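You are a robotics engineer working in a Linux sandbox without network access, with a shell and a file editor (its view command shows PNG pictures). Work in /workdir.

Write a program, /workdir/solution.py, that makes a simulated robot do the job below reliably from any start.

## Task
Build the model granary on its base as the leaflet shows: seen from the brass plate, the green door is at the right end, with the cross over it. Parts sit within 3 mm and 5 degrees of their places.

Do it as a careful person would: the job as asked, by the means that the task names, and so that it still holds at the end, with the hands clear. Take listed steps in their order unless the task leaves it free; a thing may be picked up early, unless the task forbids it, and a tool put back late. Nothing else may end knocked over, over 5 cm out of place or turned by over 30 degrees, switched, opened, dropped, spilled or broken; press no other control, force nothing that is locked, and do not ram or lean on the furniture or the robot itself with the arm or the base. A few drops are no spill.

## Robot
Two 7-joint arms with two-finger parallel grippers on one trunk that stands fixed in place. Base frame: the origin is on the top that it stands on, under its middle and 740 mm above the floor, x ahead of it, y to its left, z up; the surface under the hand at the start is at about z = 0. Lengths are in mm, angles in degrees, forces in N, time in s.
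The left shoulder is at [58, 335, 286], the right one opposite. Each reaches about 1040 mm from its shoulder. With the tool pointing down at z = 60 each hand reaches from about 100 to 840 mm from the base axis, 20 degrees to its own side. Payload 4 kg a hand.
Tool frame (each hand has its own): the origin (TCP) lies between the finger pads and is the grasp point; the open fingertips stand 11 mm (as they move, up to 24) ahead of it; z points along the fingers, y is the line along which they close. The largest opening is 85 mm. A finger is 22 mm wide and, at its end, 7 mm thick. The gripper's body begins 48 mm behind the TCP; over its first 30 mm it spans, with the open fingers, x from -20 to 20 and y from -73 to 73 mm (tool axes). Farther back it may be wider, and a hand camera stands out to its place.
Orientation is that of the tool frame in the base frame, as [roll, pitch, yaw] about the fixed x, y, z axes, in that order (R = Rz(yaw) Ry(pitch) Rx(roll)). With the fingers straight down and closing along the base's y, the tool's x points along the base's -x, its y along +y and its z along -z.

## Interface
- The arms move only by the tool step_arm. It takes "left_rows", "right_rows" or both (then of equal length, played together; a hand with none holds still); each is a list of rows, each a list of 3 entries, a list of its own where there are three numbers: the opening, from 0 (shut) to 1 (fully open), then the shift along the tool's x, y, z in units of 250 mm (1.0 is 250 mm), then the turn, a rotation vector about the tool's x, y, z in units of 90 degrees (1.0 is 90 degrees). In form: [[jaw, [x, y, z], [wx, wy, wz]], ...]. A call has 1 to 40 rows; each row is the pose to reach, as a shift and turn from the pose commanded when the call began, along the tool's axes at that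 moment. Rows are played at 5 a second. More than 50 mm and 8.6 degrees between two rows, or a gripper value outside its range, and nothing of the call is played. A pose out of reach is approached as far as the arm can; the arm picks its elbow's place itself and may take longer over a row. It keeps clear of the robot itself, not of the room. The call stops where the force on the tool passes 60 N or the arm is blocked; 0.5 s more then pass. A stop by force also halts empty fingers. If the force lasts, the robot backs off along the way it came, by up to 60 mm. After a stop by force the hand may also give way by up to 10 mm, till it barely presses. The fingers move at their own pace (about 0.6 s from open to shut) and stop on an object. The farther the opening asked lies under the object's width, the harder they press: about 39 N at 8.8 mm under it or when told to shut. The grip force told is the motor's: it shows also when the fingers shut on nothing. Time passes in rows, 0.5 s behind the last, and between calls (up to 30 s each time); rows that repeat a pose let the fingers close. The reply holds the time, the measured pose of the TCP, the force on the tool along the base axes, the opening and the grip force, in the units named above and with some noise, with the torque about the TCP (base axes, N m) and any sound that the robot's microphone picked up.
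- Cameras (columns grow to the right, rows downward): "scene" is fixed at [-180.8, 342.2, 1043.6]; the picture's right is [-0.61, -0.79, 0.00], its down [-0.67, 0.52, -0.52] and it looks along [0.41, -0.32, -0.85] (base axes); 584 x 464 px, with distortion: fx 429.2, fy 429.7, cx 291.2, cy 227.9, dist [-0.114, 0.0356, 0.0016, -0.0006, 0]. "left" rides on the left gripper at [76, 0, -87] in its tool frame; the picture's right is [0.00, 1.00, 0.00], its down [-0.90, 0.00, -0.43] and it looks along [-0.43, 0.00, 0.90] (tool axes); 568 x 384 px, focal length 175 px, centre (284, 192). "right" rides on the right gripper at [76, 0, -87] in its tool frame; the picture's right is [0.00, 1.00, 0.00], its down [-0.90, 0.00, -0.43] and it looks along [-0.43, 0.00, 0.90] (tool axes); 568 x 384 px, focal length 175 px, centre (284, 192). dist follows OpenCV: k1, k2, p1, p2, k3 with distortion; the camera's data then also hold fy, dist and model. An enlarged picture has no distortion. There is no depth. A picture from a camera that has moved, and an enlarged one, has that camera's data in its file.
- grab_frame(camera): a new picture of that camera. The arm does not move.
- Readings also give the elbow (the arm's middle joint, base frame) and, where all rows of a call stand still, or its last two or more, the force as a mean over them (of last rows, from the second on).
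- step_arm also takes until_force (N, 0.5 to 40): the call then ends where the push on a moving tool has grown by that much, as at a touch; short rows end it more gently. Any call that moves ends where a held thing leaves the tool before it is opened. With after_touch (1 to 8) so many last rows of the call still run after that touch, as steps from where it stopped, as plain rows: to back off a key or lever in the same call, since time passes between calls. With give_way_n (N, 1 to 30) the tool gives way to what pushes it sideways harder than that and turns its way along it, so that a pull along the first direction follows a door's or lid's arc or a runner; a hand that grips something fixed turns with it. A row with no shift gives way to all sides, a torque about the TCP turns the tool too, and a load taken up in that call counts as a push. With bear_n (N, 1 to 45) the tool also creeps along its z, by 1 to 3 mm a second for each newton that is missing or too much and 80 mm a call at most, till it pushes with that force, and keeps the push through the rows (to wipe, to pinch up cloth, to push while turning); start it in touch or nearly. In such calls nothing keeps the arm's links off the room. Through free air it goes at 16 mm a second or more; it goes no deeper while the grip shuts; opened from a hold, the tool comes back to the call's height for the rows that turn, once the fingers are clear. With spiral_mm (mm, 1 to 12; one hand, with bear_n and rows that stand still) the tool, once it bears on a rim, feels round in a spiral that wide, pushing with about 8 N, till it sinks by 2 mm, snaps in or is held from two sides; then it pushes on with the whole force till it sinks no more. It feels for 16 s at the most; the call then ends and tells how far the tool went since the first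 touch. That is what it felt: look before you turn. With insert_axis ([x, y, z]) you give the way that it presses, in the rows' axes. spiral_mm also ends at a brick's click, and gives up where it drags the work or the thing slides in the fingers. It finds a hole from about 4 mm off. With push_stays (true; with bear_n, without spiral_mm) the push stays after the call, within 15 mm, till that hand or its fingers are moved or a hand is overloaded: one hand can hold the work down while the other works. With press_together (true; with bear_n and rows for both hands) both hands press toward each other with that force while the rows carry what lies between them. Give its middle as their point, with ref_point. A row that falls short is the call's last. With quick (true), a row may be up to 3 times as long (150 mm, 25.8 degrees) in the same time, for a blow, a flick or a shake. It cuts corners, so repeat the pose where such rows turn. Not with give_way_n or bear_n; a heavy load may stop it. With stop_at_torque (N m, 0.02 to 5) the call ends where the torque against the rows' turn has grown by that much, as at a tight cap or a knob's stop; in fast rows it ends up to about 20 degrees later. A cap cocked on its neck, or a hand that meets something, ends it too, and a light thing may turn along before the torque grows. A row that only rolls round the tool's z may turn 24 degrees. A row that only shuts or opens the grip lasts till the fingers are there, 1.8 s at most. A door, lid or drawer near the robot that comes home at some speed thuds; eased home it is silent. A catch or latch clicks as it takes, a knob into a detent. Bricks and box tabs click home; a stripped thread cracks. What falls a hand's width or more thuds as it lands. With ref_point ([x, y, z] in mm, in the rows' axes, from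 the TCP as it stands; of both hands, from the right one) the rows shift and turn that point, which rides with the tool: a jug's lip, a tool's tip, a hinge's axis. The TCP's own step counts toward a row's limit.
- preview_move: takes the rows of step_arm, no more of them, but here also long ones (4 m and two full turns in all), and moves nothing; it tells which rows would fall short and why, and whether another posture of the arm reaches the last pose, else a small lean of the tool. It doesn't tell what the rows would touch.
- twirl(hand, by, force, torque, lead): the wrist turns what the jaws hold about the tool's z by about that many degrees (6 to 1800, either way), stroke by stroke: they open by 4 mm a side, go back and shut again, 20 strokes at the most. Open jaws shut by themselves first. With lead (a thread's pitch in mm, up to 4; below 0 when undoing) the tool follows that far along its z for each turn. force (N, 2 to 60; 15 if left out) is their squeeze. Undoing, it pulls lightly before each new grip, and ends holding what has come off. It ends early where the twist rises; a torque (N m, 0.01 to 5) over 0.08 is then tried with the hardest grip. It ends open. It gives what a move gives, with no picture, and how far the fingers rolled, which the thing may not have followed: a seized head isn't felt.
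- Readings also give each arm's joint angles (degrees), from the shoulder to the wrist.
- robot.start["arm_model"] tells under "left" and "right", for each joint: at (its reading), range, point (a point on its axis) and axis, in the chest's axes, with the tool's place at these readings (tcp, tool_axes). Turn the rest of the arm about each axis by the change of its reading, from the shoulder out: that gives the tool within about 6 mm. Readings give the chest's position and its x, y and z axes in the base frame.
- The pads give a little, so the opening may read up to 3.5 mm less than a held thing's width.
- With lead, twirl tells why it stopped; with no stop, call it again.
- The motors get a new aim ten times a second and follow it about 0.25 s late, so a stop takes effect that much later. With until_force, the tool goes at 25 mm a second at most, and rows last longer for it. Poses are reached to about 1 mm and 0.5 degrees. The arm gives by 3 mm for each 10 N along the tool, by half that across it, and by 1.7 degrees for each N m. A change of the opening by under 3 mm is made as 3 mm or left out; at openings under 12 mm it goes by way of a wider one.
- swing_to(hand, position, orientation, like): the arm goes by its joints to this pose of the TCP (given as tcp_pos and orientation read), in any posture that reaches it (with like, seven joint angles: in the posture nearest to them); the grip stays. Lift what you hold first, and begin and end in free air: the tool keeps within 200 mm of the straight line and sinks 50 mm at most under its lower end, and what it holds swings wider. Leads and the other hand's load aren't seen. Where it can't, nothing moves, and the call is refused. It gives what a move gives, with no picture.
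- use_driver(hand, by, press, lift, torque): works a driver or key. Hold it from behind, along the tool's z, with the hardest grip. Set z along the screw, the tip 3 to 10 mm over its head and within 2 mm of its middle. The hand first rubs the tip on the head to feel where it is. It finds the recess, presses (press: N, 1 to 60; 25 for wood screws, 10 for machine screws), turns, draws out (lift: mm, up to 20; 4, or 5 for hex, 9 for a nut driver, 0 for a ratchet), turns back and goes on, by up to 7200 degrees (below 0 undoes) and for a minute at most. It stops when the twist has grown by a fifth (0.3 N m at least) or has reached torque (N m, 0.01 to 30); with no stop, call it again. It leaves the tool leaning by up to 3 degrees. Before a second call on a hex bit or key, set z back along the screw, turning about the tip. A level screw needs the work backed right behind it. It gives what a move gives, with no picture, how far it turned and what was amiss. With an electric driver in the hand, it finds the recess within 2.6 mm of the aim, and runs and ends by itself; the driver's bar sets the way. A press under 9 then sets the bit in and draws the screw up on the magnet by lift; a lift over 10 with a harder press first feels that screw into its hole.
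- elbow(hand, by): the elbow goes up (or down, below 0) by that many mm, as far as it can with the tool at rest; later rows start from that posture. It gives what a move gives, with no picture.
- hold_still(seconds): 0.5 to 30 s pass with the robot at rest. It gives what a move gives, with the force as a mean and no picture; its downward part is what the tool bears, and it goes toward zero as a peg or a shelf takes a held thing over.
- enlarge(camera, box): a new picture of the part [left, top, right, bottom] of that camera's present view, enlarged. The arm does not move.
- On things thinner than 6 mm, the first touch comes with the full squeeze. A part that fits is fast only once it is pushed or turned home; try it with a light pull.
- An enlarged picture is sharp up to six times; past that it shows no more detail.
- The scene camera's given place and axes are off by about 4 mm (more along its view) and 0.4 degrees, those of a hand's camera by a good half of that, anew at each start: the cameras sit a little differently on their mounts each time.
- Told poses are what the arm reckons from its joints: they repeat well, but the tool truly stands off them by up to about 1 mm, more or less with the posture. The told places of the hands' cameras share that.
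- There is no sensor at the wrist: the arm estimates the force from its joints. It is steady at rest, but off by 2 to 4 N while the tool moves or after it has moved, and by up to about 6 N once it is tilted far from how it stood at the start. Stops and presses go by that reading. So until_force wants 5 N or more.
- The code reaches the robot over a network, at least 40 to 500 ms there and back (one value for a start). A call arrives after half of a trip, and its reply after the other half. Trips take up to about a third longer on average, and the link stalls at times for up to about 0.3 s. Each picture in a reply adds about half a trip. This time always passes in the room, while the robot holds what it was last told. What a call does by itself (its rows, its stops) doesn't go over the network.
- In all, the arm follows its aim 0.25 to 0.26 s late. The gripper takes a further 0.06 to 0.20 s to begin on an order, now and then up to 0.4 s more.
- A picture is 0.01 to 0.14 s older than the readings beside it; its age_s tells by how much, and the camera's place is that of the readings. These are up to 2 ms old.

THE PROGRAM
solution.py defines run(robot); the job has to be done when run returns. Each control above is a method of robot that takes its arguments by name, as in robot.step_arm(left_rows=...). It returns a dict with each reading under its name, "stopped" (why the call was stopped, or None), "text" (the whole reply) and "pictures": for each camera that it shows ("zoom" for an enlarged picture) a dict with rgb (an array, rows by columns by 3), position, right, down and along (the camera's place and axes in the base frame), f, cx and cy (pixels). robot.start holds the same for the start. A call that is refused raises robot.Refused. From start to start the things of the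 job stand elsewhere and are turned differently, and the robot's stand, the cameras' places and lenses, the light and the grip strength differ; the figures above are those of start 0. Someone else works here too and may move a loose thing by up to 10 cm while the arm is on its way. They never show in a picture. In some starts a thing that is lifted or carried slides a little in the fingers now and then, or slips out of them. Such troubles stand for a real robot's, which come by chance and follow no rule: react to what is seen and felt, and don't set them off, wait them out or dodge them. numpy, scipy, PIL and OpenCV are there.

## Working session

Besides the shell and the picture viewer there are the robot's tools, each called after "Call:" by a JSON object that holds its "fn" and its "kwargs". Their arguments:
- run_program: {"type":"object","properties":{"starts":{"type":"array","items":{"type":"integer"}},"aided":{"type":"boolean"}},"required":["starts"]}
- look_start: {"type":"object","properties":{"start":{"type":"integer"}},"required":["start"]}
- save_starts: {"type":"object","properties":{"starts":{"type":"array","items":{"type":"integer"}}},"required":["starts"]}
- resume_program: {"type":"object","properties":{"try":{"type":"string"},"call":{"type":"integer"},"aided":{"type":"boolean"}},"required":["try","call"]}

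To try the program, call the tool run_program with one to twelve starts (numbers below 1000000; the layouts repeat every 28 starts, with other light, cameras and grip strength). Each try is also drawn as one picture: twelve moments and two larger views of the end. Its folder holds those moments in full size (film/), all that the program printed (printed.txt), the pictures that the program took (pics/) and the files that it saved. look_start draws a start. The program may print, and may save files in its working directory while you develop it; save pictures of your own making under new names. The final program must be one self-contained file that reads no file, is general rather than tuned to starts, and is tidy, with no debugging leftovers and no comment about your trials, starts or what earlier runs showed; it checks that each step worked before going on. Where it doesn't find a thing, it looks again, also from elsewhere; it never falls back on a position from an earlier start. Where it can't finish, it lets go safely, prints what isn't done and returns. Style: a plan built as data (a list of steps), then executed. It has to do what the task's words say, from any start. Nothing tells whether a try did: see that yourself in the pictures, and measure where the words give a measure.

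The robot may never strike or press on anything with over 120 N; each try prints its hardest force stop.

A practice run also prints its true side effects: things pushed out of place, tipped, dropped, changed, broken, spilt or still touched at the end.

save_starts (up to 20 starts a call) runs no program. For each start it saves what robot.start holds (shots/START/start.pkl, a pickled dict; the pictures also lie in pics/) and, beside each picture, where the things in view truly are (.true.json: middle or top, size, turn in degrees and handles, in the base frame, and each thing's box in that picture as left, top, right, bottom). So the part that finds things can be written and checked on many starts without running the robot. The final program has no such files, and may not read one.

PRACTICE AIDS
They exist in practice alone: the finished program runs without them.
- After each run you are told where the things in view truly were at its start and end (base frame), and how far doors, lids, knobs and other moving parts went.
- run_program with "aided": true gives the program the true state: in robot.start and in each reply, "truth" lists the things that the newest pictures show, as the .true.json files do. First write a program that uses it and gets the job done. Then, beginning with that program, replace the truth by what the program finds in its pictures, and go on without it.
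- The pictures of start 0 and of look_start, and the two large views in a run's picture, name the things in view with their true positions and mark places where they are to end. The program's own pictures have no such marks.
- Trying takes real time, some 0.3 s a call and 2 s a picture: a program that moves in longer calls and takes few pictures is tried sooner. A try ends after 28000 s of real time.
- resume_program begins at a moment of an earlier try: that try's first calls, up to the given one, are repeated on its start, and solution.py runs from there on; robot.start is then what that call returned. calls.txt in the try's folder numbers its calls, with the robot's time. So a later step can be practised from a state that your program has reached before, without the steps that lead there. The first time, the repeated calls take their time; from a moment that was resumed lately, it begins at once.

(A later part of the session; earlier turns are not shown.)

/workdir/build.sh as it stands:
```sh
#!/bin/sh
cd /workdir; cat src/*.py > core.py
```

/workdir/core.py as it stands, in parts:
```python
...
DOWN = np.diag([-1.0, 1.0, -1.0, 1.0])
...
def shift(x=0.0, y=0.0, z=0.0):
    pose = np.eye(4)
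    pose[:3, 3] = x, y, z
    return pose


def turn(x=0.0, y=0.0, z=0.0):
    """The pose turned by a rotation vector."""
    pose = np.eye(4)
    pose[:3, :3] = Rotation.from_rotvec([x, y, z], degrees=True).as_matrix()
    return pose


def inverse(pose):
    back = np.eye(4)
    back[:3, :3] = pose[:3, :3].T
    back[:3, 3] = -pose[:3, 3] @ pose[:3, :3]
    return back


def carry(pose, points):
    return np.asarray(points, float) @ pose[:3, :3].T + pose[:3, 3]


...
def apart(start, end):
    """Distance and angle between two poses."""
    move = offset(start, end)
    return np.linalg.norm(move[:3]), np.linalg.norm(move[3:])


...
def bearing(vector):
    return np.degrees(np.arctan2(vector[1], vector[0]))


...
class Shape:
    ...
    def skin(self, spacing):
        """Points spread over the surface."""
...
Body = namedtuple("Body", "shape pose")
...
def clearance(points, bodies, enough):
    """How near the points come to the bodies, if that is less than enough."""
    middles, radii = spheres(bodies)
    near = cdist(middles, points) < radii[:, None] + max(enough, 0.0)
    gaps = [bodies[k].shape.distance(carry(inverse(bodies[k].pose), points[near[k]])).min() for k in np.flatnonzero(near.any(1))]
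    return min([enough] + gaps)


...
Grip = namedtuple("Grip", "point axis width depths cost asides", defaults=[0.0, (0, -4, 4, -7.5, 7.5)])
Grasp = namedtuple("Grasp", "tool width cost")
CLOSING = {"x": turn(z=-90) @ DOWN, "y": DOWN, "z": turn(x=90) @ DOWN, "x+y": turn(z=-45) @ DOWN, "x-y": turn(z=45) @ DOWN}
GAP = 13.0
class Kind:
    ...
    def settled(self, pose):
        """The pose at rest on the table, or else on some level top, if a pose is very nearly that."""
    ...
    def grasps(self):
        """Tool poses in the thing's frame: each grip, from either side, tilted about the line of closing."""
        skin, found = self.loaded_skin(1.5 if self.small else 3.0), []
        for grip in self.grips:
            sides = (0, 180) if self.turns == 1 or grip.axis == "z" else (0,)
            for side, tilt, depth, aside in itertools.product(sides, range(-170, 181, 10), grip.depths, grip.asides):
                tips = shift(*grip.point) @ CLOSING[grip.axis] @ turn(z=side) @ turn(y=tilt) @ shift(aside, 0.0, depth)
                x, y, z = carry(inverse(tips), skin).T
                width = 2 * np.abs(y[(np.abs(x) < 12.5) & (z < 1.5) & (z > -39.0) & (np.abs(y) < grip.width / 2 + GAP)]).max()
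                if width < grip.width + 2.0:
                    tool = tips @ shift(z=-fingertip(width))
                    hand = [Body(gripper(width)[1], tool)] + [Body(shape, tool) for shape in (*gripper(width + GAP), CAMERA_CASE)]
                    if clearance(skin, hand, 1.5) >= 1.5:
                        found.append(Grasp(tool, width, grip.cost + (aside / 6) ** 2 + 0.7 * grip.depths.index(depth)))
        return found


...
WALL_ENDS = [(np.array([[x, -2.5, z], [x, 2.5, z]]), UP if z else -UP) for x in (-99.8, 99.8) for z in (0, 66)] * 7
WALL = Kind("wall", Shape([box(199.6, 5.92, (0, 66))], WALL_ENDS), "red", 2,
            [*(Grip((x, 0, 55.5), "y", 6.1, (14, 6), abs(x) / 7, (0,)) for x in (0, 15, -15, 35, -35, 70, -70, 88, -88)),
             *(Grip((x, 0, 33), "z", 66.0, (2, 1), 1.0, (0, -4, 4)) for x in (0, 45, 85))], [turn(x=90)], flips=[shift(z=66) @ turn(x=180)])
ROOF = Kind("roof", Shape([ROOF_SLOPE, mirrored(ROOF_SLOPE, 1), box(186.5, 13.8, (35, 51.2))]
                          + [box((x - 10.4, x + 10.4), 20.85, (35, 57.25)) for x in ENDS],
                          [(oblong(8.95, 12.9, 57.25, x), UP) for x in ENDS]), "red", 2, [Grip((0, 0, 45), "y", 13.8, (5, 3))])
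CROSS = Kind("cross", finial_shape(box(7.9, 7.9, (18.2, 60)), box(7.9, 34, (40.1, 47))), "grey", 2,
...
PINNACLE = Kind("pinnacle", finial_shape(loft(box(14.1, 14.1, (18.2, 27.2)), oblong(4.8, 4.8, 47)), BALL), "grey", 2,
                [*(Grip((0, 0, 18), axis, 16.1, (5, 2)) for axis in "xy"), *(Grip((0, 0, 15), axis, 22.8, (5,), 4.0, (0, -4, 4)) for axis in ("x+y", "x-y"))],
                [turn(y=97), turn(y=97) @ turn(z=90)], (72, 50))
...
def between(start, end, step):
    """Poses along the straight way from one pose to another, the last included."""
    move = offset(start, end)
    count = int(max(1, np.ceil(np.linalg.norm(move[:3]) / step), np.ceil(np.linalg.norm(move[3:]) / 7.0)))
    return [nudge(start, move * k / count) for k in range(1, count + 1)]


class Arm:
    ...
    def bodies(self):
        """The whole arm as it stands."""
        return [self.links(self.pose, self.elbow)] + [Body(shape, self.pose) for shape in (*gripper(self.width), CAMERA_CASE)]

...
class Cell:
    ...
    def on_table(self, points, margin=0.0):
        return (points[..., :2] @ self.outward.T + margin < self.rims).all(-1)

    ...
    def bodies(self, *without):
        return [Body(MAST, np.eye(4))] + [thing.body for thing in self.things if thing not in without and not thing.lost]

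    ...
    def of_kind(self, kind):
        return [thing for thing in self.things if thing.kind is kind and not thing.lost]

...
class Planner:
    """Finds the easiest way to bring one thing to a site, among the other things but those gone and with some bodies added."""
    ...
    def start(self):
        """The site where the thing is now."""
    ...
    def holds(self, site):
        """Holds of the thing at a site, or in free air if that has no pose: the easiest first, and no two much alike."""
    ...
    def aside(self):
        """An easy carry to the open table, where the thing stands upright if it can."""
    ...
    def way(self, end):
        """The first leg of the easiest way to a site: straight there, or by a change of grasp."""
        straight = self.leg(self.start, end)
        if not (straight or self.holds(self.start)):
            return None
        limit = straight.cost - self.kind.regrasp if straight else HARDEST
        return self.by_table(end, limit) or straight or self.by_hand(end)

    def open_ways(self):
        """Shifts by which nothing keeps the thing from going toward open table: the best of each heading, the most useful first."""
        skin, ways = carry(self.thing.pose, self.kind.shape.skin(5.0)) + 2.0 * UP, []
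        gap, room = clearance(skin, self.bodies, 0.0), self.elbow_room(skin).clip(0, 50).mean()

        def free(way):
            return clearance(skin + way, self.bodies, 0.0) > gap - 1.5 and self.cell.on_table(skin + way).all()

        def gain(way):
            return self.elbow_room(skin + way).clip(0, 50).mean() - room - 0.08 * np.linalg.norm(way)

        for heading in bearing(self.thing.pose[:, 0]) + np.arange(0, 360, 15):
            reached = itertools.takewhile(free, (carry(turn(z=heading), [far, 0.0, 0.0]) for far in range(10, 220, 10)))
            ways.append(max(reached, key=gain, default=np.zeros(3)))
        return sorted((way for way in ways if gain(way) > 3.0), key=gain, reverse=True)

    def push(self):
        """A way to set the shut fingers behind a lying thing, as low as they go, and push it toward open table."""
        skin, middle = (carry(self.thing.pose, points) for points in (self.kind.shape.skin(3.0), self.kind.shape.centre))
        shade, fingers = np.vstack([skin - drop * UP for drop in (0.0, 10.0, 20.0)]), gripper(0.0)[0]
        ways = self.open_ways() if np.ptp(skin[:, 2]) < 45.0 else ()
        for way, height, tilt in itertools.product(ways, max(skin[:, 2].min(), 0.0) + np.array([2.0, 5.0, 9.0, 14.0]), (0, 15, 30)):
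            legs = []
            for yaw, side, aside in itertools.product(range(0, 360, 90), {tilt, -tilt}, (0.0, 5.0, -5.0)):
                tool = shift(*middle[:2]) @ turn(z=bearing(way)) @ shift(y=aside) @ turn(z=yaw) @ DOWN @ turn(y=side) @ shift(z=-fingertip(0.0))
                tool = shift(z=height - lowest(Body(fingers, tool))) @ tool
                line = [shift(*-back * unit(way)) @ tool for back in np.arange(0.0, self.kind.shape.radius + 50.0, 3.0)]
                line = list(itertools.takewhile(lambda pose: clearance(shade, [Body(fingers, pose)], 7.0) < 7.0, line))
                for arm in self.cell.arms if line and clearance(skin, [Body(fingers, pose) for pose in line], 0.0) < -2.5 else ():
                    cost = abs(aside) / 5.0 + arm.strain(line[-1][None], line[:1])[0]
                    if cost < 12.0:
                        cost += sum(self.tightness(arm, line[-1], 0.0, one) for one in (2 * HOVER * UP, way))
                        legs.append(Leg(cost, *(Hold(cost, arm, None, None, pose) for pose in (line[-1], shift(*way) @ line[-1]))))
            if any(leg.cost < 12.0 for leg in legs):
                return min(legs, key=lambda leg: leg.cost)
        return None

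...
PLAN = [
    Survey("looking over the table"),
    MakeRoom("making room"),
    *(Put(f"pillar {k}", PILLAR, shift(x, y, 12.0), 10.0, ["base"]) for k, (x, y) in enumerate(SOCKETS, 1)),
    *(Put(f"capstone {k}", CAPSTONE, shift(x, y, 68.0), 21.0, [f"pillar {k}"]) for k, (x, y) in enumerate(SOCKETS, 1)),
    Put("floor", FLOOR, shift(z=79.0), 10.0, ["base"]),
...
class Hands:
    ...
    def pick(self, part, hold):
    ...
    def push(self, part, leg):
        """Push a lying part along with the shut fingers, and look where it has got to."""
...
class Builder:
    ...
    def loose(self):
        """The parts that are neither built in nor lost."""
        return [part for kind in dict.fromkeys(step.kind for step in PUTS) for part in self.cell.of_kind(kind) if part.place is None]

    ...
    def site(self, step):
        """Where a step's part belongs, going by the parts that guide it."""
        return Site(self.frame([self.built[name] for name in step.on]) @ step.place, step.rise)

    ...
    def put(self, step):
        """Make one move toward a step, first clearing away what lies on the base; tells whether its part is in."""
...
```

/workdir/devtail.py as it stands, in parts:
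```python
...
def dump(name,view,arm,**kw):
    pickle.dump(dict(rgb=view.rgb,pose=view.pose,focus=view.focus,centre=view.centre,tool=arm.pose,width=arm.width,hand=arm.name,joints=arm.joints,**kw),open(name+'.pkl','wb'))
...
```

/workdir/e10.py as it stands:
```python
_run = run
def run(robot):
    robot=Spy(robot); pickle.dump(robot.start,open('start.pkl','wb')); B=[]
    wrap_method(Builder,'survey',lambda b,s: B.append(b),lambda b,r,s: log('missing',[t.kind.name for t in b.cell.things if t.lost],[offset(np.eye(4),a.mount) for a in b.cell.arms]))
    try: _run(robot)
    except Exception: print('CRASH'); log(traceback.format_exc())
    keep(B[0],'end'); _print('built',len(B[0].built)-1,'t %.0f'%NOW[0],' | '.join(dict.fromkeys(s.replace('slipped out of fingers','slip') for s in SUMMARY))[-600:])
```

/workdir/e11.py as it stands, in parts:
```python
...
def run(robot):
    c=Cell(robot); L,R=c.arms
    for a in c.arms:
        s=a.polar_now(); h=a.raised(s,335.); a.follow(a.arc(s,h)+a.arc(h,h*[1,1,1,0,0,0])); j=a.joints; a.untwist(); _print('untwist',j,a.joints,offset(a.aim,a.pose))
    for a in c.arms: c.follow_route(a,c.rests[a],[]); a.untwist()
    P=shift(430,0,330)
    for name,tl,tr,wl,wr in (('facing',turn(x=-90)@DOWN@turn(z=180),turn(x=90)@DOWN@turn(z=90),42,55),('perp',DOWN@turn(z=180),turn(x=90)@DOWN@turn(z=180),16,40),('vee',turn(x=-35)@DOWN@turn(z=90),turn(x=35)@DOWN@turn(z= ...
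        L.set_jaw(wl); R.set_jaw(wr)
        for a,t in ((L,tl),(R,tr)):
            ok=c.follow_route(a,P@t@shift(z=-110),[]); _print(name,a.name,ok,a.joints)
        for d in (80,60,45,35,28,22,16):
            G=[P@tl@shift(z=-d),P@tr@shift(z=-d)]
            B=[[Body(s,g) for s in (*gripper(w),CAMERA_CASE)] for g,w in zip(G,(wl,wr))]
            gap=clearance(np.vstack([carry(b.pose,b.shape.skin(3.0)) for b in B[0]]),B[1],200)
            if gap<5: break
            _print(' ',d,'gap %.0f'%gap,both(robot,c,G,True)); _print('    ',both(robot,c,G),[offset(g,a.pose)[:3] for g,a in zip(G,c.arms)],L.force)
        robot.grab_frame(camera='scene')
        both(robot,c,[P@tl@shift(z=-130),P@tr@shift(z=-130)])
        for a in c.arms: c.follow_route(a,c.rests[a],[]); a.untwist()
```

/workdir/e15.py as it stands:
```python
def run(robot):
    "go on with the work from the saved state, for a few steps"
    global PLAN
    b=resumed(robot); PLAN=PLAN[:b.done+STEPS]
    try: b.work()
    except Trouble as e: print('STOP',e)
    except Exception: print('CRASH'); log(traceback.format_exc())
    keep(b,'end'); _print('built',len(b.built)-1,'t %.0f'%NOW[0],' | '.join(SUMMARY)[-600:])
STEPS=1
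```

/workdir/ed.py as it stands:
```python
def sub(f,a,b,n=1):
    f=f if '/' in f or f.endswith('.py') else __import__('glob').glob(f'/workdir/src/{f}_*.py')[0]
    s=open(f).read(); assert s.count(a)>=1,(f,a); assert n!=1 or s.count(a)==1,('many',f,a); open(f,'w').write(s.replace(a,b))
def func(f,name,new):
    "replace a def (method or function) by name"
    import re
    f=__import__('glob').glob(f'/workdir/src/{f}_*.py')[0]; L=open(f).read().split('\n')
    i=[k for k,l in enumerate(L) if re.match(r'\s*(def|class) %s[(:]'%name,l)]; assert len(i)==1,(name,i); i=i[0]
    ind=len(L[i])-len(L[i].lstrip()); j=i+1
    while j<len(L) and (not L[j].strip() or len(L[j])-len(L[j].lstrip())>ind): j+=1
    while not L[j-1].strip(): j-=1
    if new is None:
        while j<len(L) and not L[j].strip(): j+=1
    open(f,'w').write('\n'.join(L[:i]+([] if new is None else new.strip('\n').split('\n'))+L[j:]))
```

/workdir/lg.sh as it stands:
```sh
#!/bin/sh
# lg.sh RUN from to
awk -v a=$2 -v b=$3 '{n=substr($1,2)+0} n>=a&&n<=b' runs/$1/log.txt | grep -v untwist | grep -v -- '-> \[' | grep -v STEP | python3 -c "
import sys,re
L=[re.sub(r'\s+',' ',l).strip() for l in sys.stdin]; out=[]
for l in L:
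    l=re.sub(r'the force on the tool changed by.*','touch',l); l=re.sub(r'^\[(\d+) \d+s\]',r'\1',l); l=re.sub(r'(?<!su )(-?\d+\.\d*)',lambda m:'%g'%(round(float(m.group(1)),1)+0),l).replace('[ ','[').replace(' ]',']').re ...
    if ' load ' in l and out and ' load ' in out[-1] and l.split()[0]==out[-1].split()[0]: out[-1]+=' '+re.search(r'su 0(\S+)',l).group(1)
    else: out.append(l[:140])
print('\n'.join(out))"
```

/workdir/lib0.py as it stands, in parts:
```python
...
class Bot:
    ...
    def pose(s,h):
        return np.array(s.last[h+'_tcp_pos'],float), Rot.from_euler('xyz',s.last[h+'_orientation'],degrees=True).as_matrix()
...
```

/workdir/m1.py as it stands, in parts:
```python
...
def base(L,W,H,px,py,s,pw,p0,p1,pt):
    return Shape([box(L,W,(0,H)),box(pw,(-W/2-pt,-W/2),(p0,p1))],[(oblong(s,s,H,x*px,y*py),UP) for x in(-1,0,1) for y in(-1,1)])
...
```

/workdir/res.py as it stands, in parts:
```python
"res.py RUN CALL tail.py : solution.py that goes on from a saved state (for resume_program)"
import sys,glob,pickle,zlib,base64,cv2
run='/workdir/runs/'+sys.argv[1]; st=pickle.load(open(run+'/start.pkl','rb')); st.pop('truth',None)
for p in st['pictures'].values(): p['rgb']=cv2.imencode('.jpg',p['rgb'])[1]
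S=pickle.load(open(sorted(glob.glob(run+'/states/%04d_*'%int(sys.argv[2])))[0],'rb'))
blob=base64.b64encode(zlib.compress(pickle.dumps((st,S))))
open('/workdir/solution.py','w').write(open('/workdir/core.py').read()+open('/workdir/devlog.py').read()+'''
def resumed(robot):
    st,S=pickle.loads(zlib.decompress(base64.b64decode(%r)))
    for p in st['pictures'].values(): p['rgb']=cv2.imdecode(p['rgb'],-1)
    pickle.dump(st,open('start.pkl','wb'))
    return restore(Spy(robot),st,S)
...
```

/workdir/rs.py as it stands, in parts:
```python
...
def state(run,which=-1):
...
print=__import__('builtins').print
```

View /workdir/v/a.png

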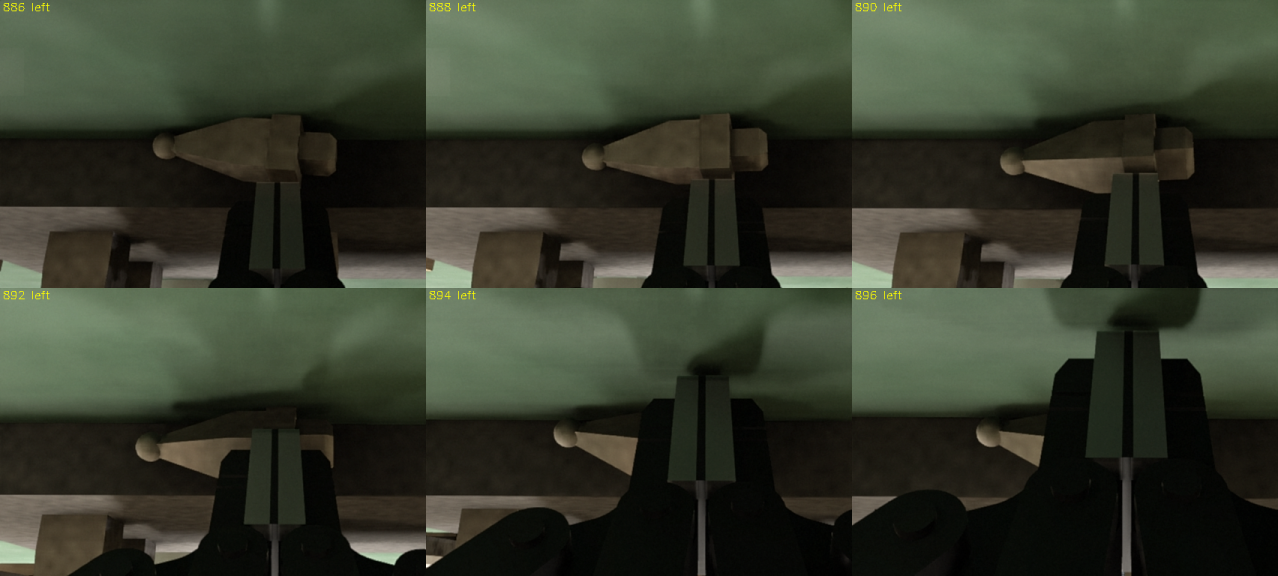

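```bash
cd /workdir; export OMP_NUM_THREADS=1; python3 - <<'EOF'
from ed import *
sub('c','''CLOSING = {"x": turn(z=-90) @ DOWN, "y": DOWN, "z": turn(x=90) @ DOWN, "x+y": turn(z=-45) @ DOWN, "x-y": turn(z=45) @ DOWN}''',
'''CLOSING = {"x": turn(z=-90), "y": turn(z=0), "z": turn(x=90), "x+y": turn(z=-45), "x-y": turn(z=45), "tiles": turn(x=59.3)}''')
sub('c','''self.turns == 1 or grip.axis == "z" else (0,)''','''self.turns == 1 or grip.axis in ("z", "tiles") else (0,)''')
sub('c','''CLOSING[grip.axis] @ turn(z=side)''','''CLOSING[grip.axis] @ DOWN @ turn(z=side)''')
sub('c','''"red", 2, [Grip((0, 0, 45), "y", 13.8, (5, 3))])''','''"red", 2,
            [Grip((0, 0, 45), "y", 13.8, (5, 3)), *(Grip((x, 49.0, 8.35), "tiles", 5.1, (12, 6), 9.0 + abs(x) / 20, (0,)) for x in (0, 60, -60))], [turn(x=133.4)])''')
sub('i','''        for heading in bearing(self.thing.pose[:, 0]) + np.arange(0, 360, 15):''','''        neighbour = min(self.bodies, key=lambda body: clearance(skin, [body], 200.0))
        for heading in bearing(neighbour.pose[:, 0]) + np.arange(0, 360, 15):''')
sub('i','''np.array([2.0, 5.0, 9.0, 14.0]), (0, 15, 30)):''','''np.array([2.0, 5.0, 9.0, 14.0]), (0, 15, 30, 40)):''')
sub('i','''(0.0, 5.0, -5.0)):''','''(0.0, 5.0, -5.0, 9.0, -9.0)):''')
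EOF
sh build.sh; cat > t89.py <<'EOF'
from rs import *
import time
b=state('041_start68','0880'); c=b.cell; part,=c.of_kind(PINNACLE); base=b.built['base']
t=time.time(); pl=Planner(c,part); print([(w@base.pose[:3,:3]).round() for w in pl.open_ways()])
leg=pl.push(); print(time.time()-t, leg and (leg.cost,leg.pick.arm.name,(inverse(base.pose)@leg.pick.tool).round(2),(inverse(base.pose)@leg.put.tool)[:3,3]))
b=state('041_start72','0820'); c=b.cell; part,=c.of_kind(ROOF); base=b.built['base']
print(part.pose.round(2), ROOF.settled(part.pose).round(2), len(ROOF.grasps), c.corners)
t=time.time(); pl=Planner(c,part); H=pl.holds(pl.start); print(pl.start.rise,[(h.arm.name,round(h.cost,1)) for h in H])
leg=pl.way(b.site(PLAN[b.done])); print(time.time()-t,leg and (leg.cost,leg.pick.arm.name,leg.pick.tool.round(2),leg.put.site.pose.round(2),leg.taker and leg.taker.tool.round(2)))
EOF
python3 t89.py
```

```text
[array([ 0., 50.,  0.]), array([13., 48.,  0.]), array([-13.,  48.,   0.]), array([30., 52.,  0.]), array([-30.,  52.,   0.]), array([-49.,  49.,   0.]), array([49., 49.,  0.]), array([-87.,  50.,   0.]), array([87., 50.,  0.]), array([-155.,   41.,    0.]), array([174.,  47.,   0.]), array([-190.,    0.,    0.]), array([200.,   0.,   0.])]
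41.943257331848145 (np.float64(2.8891514716317204), 'left', array([[ 0.  ,  1.  , -0.  , 25.21],
       [ 0.87, -0.  , -0.5 , 97.55],
       [-0.5 ,  0.  , -0.87, 28.24],
       [ 0.  ,  0.  ,  0.  ,  1.  ]]), array([-164.79,   97.55,   28.24]))
[[  -0.67    0.51    0.53   39.26]
 [   0.74    0.47    0.48 -174.23]
 [  -0.01    0.72   -0.7    49.15]
 [   0.      0.      0.      1.  ]] [[  -0.67    0.51    0.54   39.2 ]
 [   0.74    0.46    0.49 -174.52]
 [  -0.      0.73   -0.69   46.93]
 [   0.      0.      0.      1.  ]] 163 [[-101.95  449.66]
 [  43.68 -916.98]
 [ 889.87 -826.82]
 [ 744.25  539.83]]
0.0 [('right', np.float64(9.2)), ('right', np.float64(9.2)), ('left', np.float64(10.0)), ('left', np.float64(10.1)), ('left', np.float64(10.3)), ('left', np.float64(10.5)), ('left', np.float64(11.8)), ('left', np.float64(12.2)), ('right', np.float64(12.3)), ('right', np.float64(12.4)), ('right', np.float64(12.4)), ('left', np.float64(12.7)), ('left', np.float64(12.7)), ('left', np.float64(12.8)), ('left', np.float64(14.0)), ('left', np.float64(14.0)), ('left', np.float64(14.3)), ('left', np.float64(14.3)), ('left', np.float64(14.5)), ('left', np.float64(14.5)), ('left', np.float64(15.0)), ('left', np.float64(15.8))]
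3.325319290161133 (np.float64(2.0046737049563035), 'left', array([[   0.67,   -0.72,   -0.17,   70.73],
       [  -0.74,   -0.65,   -0.16, -145.06],
       [   0.01,    0.23,   -0.97,   90.32],
       [   0.  ,    0.  ,    0.  ,    1.  ]]), array([[  0.88,  -0.26,   0.4 , 476.49],
       [  0.44,   0.13,  -0.89, -26.24],
       [  0.18,   0.96,   0.23, 296.27],
       [  0.  ,   0.  ,   0.  ,   1.  ]]), array([[ -0.88,  -0.26,  -0.4 , 502.24],
       [ -0.44,   0.13,   0.89, -83.07],
       [ -0.18,   0.96,  -0.23, 311.3 ],
       [  0.  ,   0.  ,   0.  ,   1.  ]]))
```

```bash
cd /workdir; echo "STEPS=2" > /tmp/s2.py; python3 res.py 041_start68 880 e15.py /tmp/s2.py
```

```text
(no output)
```

Call:
{"fn": "resume_program", "kwargs": {"try": "041_start68", "call": 880, "aided": true}}

```text
start 68: the program ran to its end; ended at 1204 s after 83 calls; force stops 0; side effects: none; picture: runs/045_start68/film.png
truly, at the start (base frame, mm): granary base middle [323.0, 216.0, 11.0], turned -95.0 degrees; granary pillar middle [215.0, 682.0, 39.0], turned 17.0 degrees; pillar capstone middle [449.0, 643.0, 6.0], turned 12.0 degrees; granary pillar middle [160.0, 220.0, 39.0], turned -46.0 degrees; pillar capstone middle [177.0, 618.0, 6.0], turned 30.0 degrees; granary pillar middle [192.0, 520.0, 39.0], turned -130.0 degrees; pillar capstone middle [355.0, 607.0, 6.0], turned 18.0 degrees; granary pillar middle [452.0, 538.0, 39.0], turned 5.0 degrees; pillar capstone middle [359.0, 692.0, 6.0], turned -86.0 degrees; granary pillar middle [235.0, 356.0, 39.0], turned 167.0 degrees; pillar capstone middle [452.0, 329.0, 6.0], turned 52.0 degrees; granary pillar middle [292.0, 579.0, 39.0], turned -30.0 degrees; pillar capstone middle [484.0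, 765.0, 6.0], turned -7.0 degrees; granary floor middle [201.0, 19.0, 19.0], turned 177.0 degrees; door gable middle [376.0, -90.0, 59.0], turned 79.0 degrees; plain gable middle [365.0, -145.0, 59.0], turned -101.0 degrees
truly, at the end (base frame, mm): granary base middle [323.0, 216.0, 11.0], turned -95.0 degrees; granary pillar middle [346.0, 135.0, 50.0], turned -95.0 degrees; pillar capstone middle [352.0, 214.0, 73.0], turned -83.0 degrees; granary pillar middle [359.0, 291.0, 50.0], turned -5.0 degrees; pillar capstone middle [296.0, 219.0, 73.0], turned -95.0 degrees; granary pillar middle [295.0, 219.0, 50.0], turned 175.0 degrees; pillar capstone middle [359.0, 291.0, 73.0], turned -62.0 degrees; granary pillar middle [353.0, 213.0, 50.0], turned -5.0 degrees; pillar capstone middle [288.0, 140.0, 73.0], turned 55.0 degrees; granary pillar middle [301.0, 296.0, 50.0], turned 175.0 degrees; pillar capstone middle [301.0, 296.0, 73.0], turned -27.0 degrees; granary pillar middle [288.0, 140.0, 50.0], turned 175.0 degrees; granary floor middle [324.0, 216.0, 97.0], turned -95.0 degrees; door gable middle [316.0, 112.0, 133.0], turned -95.0 degrees; plain gable middle [333.0, 319.0, 133.0], turned 85.0 degrees; roof cross middle [316.0, 112.0, 227.0], turned 86.0 degrees
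built 20 t 1204
```

```bash
cd /workdir; python3 res.py 041_start72 820 e15.py
```

```text
(no output)
```

Call:
{"fn": "resume_program", "kwargs": {"try": "041_start72", "call": 820, "aided": true}}

```text
start 72: the program ran to its end; ended at 1025 s after 67 calls; force stops 0; side effects: none; picture: runs/046_start72/film.png
truly, at the start (base frame, mm): granary base middle [355.0, -201.0, 11.0], turned -82.0 degrees; granary pillar middle [147.0, 91.0, 39.0], turned -72.0 degrees; pillar capstone middle [371.0, 309.0, 6.0], turned -65.0 degrees; granary pillar middle [369.0, 61.0, 39.0], turned 63.0 degrees; pillar capstone middle [128.0, 212.0, 6.0], turned -171.0 degrees; granary pillar middle [189.0, 130.0, 39.0], turned 99.0 degrees; pillar capstone middle [268.0, 337.0, 6.0], turned -75.0 degrees; granary pillar middle [475.0, 190.0, 39.0], turned 152.0 degrees; pillar capstone middle [203.0, 197.0, 6.0], turned -6.0 degrees; granary pillar middle [143.0, -152.0, 39.0], turned 179.0 degrees; pillar capstone middle [109.0, -26.0, 6.0], turned 154.0 degrees; granary pillar middle [400.0, 143.0, 39.0], turned 14.0 degrees; pillar capstone middle [591.0, 259.0, 6.0], turned -114.0 degrees; granary floor middle [257.0, -486.0, 19.0], turned 31.0 degrees; door gable middle [469.0, -474.0, 59.0], turned 98.0 degrees; plain gable middle [477.0, -530.0, 59.0], turned -82.0 degrees
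truly, at the end (base frame, mm): granary base middle [355.0, -201.0, 11.0], turned -82.0 degrees; pillar capstone middle [338.0, -283.0, 73.0], turned 124.0 degrees; granary pillar middle [372.0, -120.0, 50.0], turned 8.0 degrees; granary pillar middle [338.0, -282.0, 50.0], turned 98.0 degrees; pillar capstone middle [395.0, -275.0, 73.0], turned -21.0 degrees; granary pillar middle [395.0, -275.0, 50.0], turned 8.0 degrees; pillar capstone middle [373.0, -120.0, 73.0], turned 17.0 degrees; granary pillar middle [385.0, -197.0, 50.0], turned -82.0 degrees; pillar capstone middle [385.0, -197.0, 73.0], turned 121.0 degrees; granary floor middle [356.0, -201.0, 97.0], turned 98.0 degrees; door gable middle [372.0, -305.0, 133.0], turned -82.0 degrees; roof cross middle [535.0, -203.0, 30.0], turned 15.0 degrees; roof pinnacle middle [684.0, -399.0, 27.0], turned 10.0 degrees; slatted wall middle [319.0, -208.0, 124.0], turned 98.0 degrees; slatted wall middle [394.0, -196.0, 124.0], turned -82.0 degrees; granary roof middle [357.0, -203.0, 178.0], turned 98.0 degrees
built 18 t 1025
```

```bash
cd /workdir; tar czf bak/046.tgz src; ./lg.sh 045_start68 880 1000 | grep -v "fit#\|home_in\|jaw" | head -20; ls runs/041_start66/states | tr '\n' ' ' | cut -c1-1500; cat src/j_steps.py
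```

```text
885 descend short 0 err [-0.6 -0.4 0.3 0.2 0 -0.1] F [-1.4 -1 -1.4]
886 descend short 0 err [-0.2 -0.3 0.2 0.1 0 0] F [-1.9 -0.9 -0.2]
887 search pinnacle [419.6 391.5 10.3]
903 found pinnacle [414.1 377.5 10.3] up [-0.3 0.9 -0.1] lost []
903 clear_way pinnacle []
903 pick pinnacle [414.1 377.5 10.3] left cost 0.1 tilt 7 width 16.1 rise 0 exit [0 0 1]
915 descend short 0 err [0.1 -0.3 0.1 -0.3 -0.1 0.3] F [-1.3 0.3 -0.2]
942 descend short 0 err [0 -0.3 0 -0.1 0.1 -0.2] F [-1.8 -0.6 1.1]
950 placed pinnacle off [-0.4 -0.3 0 0 0 -0.4] in base [-105.4 -1 197]
963 centred [array([-0.2, 0.3, 0 , 0 , 0 , 0])]
0079_making_room.pkl 0079_pillar_1.pkl 0103_pillar_1.pkl 0122_pillar_2.pkl 0136_pillar_2.pkl 0152_pillar_3.pkl 0165_pillar_3.pkl 0180_pillar_4.pkl 0194_pillar_4.pkl 0212_pillar_5.pkl 0229_pillar_5.pkl 0248_pillar_6.pkl 0263_pillar_6.pkl 0281_capstone_1.pkl 0302_capstone_1.pkl 0319_capstone_2.pkl 0338_capstone_2.pkl 0357_capstone_3.pkl 0374_capstone_3.pkl 0393_capstone_4.pkl 0413_capstone_4.pkl 0431_capstone_5.pkl 0452_capstone_5.pkl 0470_capstone_6.pkl 0485_capstone_6.pkl 0505_floor.pkl 0519_floor.pkl 0541_door_gable.pkl 0563_door_gable.pkl 0584_plain_gable.pkl 0597_plain_gable.pkl 0622_front_wall.pkl 0643_front_wall.pkl 0666_back_wall.pkl 0686_back_wall.pkl 0708_centring_the_floor.pkl 0716_roof.pkl 0735_roof.pkl 0737_recover.pkl 0755_roof.pkl 0769_roof.pkl 0789_cross.pkl 0809_cross.pkl 0828_pinnacle.pkl 0843_pinnacle.pkl 0864_centring_the_roof.pkl 0878_end.pkl 
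# ---------------------------------------------------------------- the plan

# Find everything on the table.
Survey = namedtuple("Survey", "name")

# Bring nearer whatever would be hard to get at when its turn comes.
MakeRoom = namedtuple("MakeRoom", "name")

# Bring a part of some kind to its place in the base's frame.  It slides down into that over the last `rise`
# millimetres, guided by the parts of the steps that are named under `on`, and is led in by way of any `vias`.
Put = namedtuple("Put", "name kind place rise on vias", defaults=[()])

# Shift the first of a group of built parts, and the others with it, unless it is `within` so much of its place.
Centre = namedtuple("Centre", "name group within")

# A groove's inner lip is the higher one: a wall passes well outside it, and leans on it to pass the outer lip.
PAST_LIPS = [(0, -1.9, 76.5), (0, -1.9, 72.3), (0, 0.8, 67.7), (0, 0.8, 63.0)]

PLAN = [
    Survey("looking over the table"),
    MakeRoom("making room"),
    *(Put(f"pillar {k}", PILLAR, shift(x, y, 12.0), 10.0, ["base"]) for k, (x, y) in enumerate(SOCKETS, 1)),
    *(Put(f"capstone {k}", CAPSTONE, shift(x, y, 68.0), 21.0, [f"pillar {k}"]) for k, (x, y) in enumerate(SOCKETS, 1)),
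    Put("floor", FLOOR, shift(z=79.0), 10.0, ["base"]),
    Put("door gable", DOOR_GABLE, shift(ENDS[0], 0, 91.0), 10.0, ["floor"]),
    Put("plain gable", PLAIN_GABLE, shift(ENDS[1], 0, 91.0) @ turn(z=180), 10.0, ["floor"]),
    Put("front wall", WALL, shift(0, -37.8, 91.0), 73.5, ["door gable", "plain gable"], PAST_LIPS),
    Put("back wall", WALL, shift(0, 37.8, 91.0) @ turn(z=180), 73.5, ["door gable", "plain gable"], PAST_LIPS),
    Centre("centring the floor", ["floor", "door gable", "plain gable", "front wall", "back wall"], 1.4),
    Put("roof", ROOF, shift(z=150.0), 36.0, ["door gable", "plain gable"]),
    Put("cross", CROSS, shift(ENDS[0], 0, 197.0), 10.0, ["roof"]),
    Put("pinnacle", PINNACLE, shift(ENDS[1], 0, 197.0), 10.0, ["roof"]),
    Centre("centring the roof", ["roof", "cross", "pinnacle"], 1.9),
]
PUTS = [step for step in PLAN if isinstance(step, Put)]
```

```bash
cd /workdir; export OMP_NUM_THREADS=1; cat > mc.py <<'EOF'
"mc.py SEED : random landings, does the planner find a move?"
from rs import *
import time,os
seed=int(sys.argv[1]); dice=np.random.default_rng(seed)
names=sys.argv[2].split(',') if len(sys.argv)>2 else ['pillar_5','capstone_4','floor','door_gable','plain_gable','back_wall','roof','cross','pinnacle']
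for run in sorted(glob.glob('/workdir/runs/041_*')):
    run=os.path.basename(run)
    for name in names:
        fs=sorted(glob.glob(f'/workdir/runs/{run}/states/????_{name}.pkl'))
        if not fs: continue
        b=state(run,os.path.basename(fs[0])[:-4]); c=b.cell; step=PLAN[b.done]; site=b.site(step)
        part=min((p for p in b.loose() if p.kind is step.kind),key=lambda p:apart(p.pose,site.pose)[0])
        others=c.bodies(part)+[Body(a.column,np.eye(4)) for a in c.arms]
        k=dice.integers(len(part.kind.rests)) if dice.random()<.3 or len(part.kind.rests)==1 else dice.integers(1,len(part.kind.rests))
        while True:
            p=(part.pose[:3,3]+(site.pose[:3,3]-part.pose[:3,3])*dice.random()+dice.normal(size=3)*55)*[1,1,0]
            pose=shift(*p)@turn(z=dice.uniform(0,360))@part.kind.rests[k]; skin=carry(pose,part.shape.skin(3.0))
            if clearance(skin,others,5.)>0 and c.on_table(skin).all(): break
        part.pose,part.carrier=pose,None; t=time.time(); pl=Planner(c,part)
        leg=pl.way(site); what='none'
        if leg: what='hand' if leg.taker else 'straight' if leg.put.site is site else 'table'
        elif pl.aside(): what='ASIDE'
        elif pl.push(): what='PUSH'
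        else: what='NONE holds %d'%len(pl.holds(pl.start))
        print(run,name,k,what,'%.0fs'%(time.time()-t),p.round(),(inverse(b.built['base'].pose)@pose)[:2,3].round(),'gap %.0f'%clearance(skin,others,99.),flush=True)
        if what[0].isupper(): pickle.dump((run,os.path.basename(fs[0])[:-4],c.things.index(part),pose),open(f'/workdir/v/mc_{seed}_{run}_{name}.pkl','wb'))
EOF
nohup sh -c "python3 mc.py 1; python3 mc.py 2; python3 mc.py 3" > /tmp/mc1.txt 2>&1 &
cat core.py devlog.py e10.py inj.py > solution.py; sleep 45; cat /tmp/mc1.txt
```

```text
041_start63 pillar_5 1 table 5s [318. 403.  -0.] [-115. -259.] gap 8
041_start63 capstone_4 0 straight 1s [331. 719.  -0.] [ -63. -571.] gap 55
041_start63 floor 0 straight 1s [240. -55.  -0.] [-131.  205.] gap 9
041_start63 door_gable 1 NONE holds 0 2s [325. -68.  -0.] [-218.  201.] gap 17
041_start63 plain_gable 2 hand 4s [291.  -9.   0.] [-172.  150.] gap 36
041_start63 back_wall 1 hand 16s [368.  32.  -0.] [-239.   94.] gap 7
041_start63 roof 1 hand 3s [439. 497.   0.] [-215. -376.] gap 9
041_start63 cross 1 straight 0s [477. 134.  -0.] [-325.  -28.] gap 79
041_start63 pinnacle 2 table 10s [136.  41.   0.] [-10. 132.] gap 17
041_start64 pillar_5 1 PUSH 0s [518. 480.  -0.] [226. 381.] gap 2
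```

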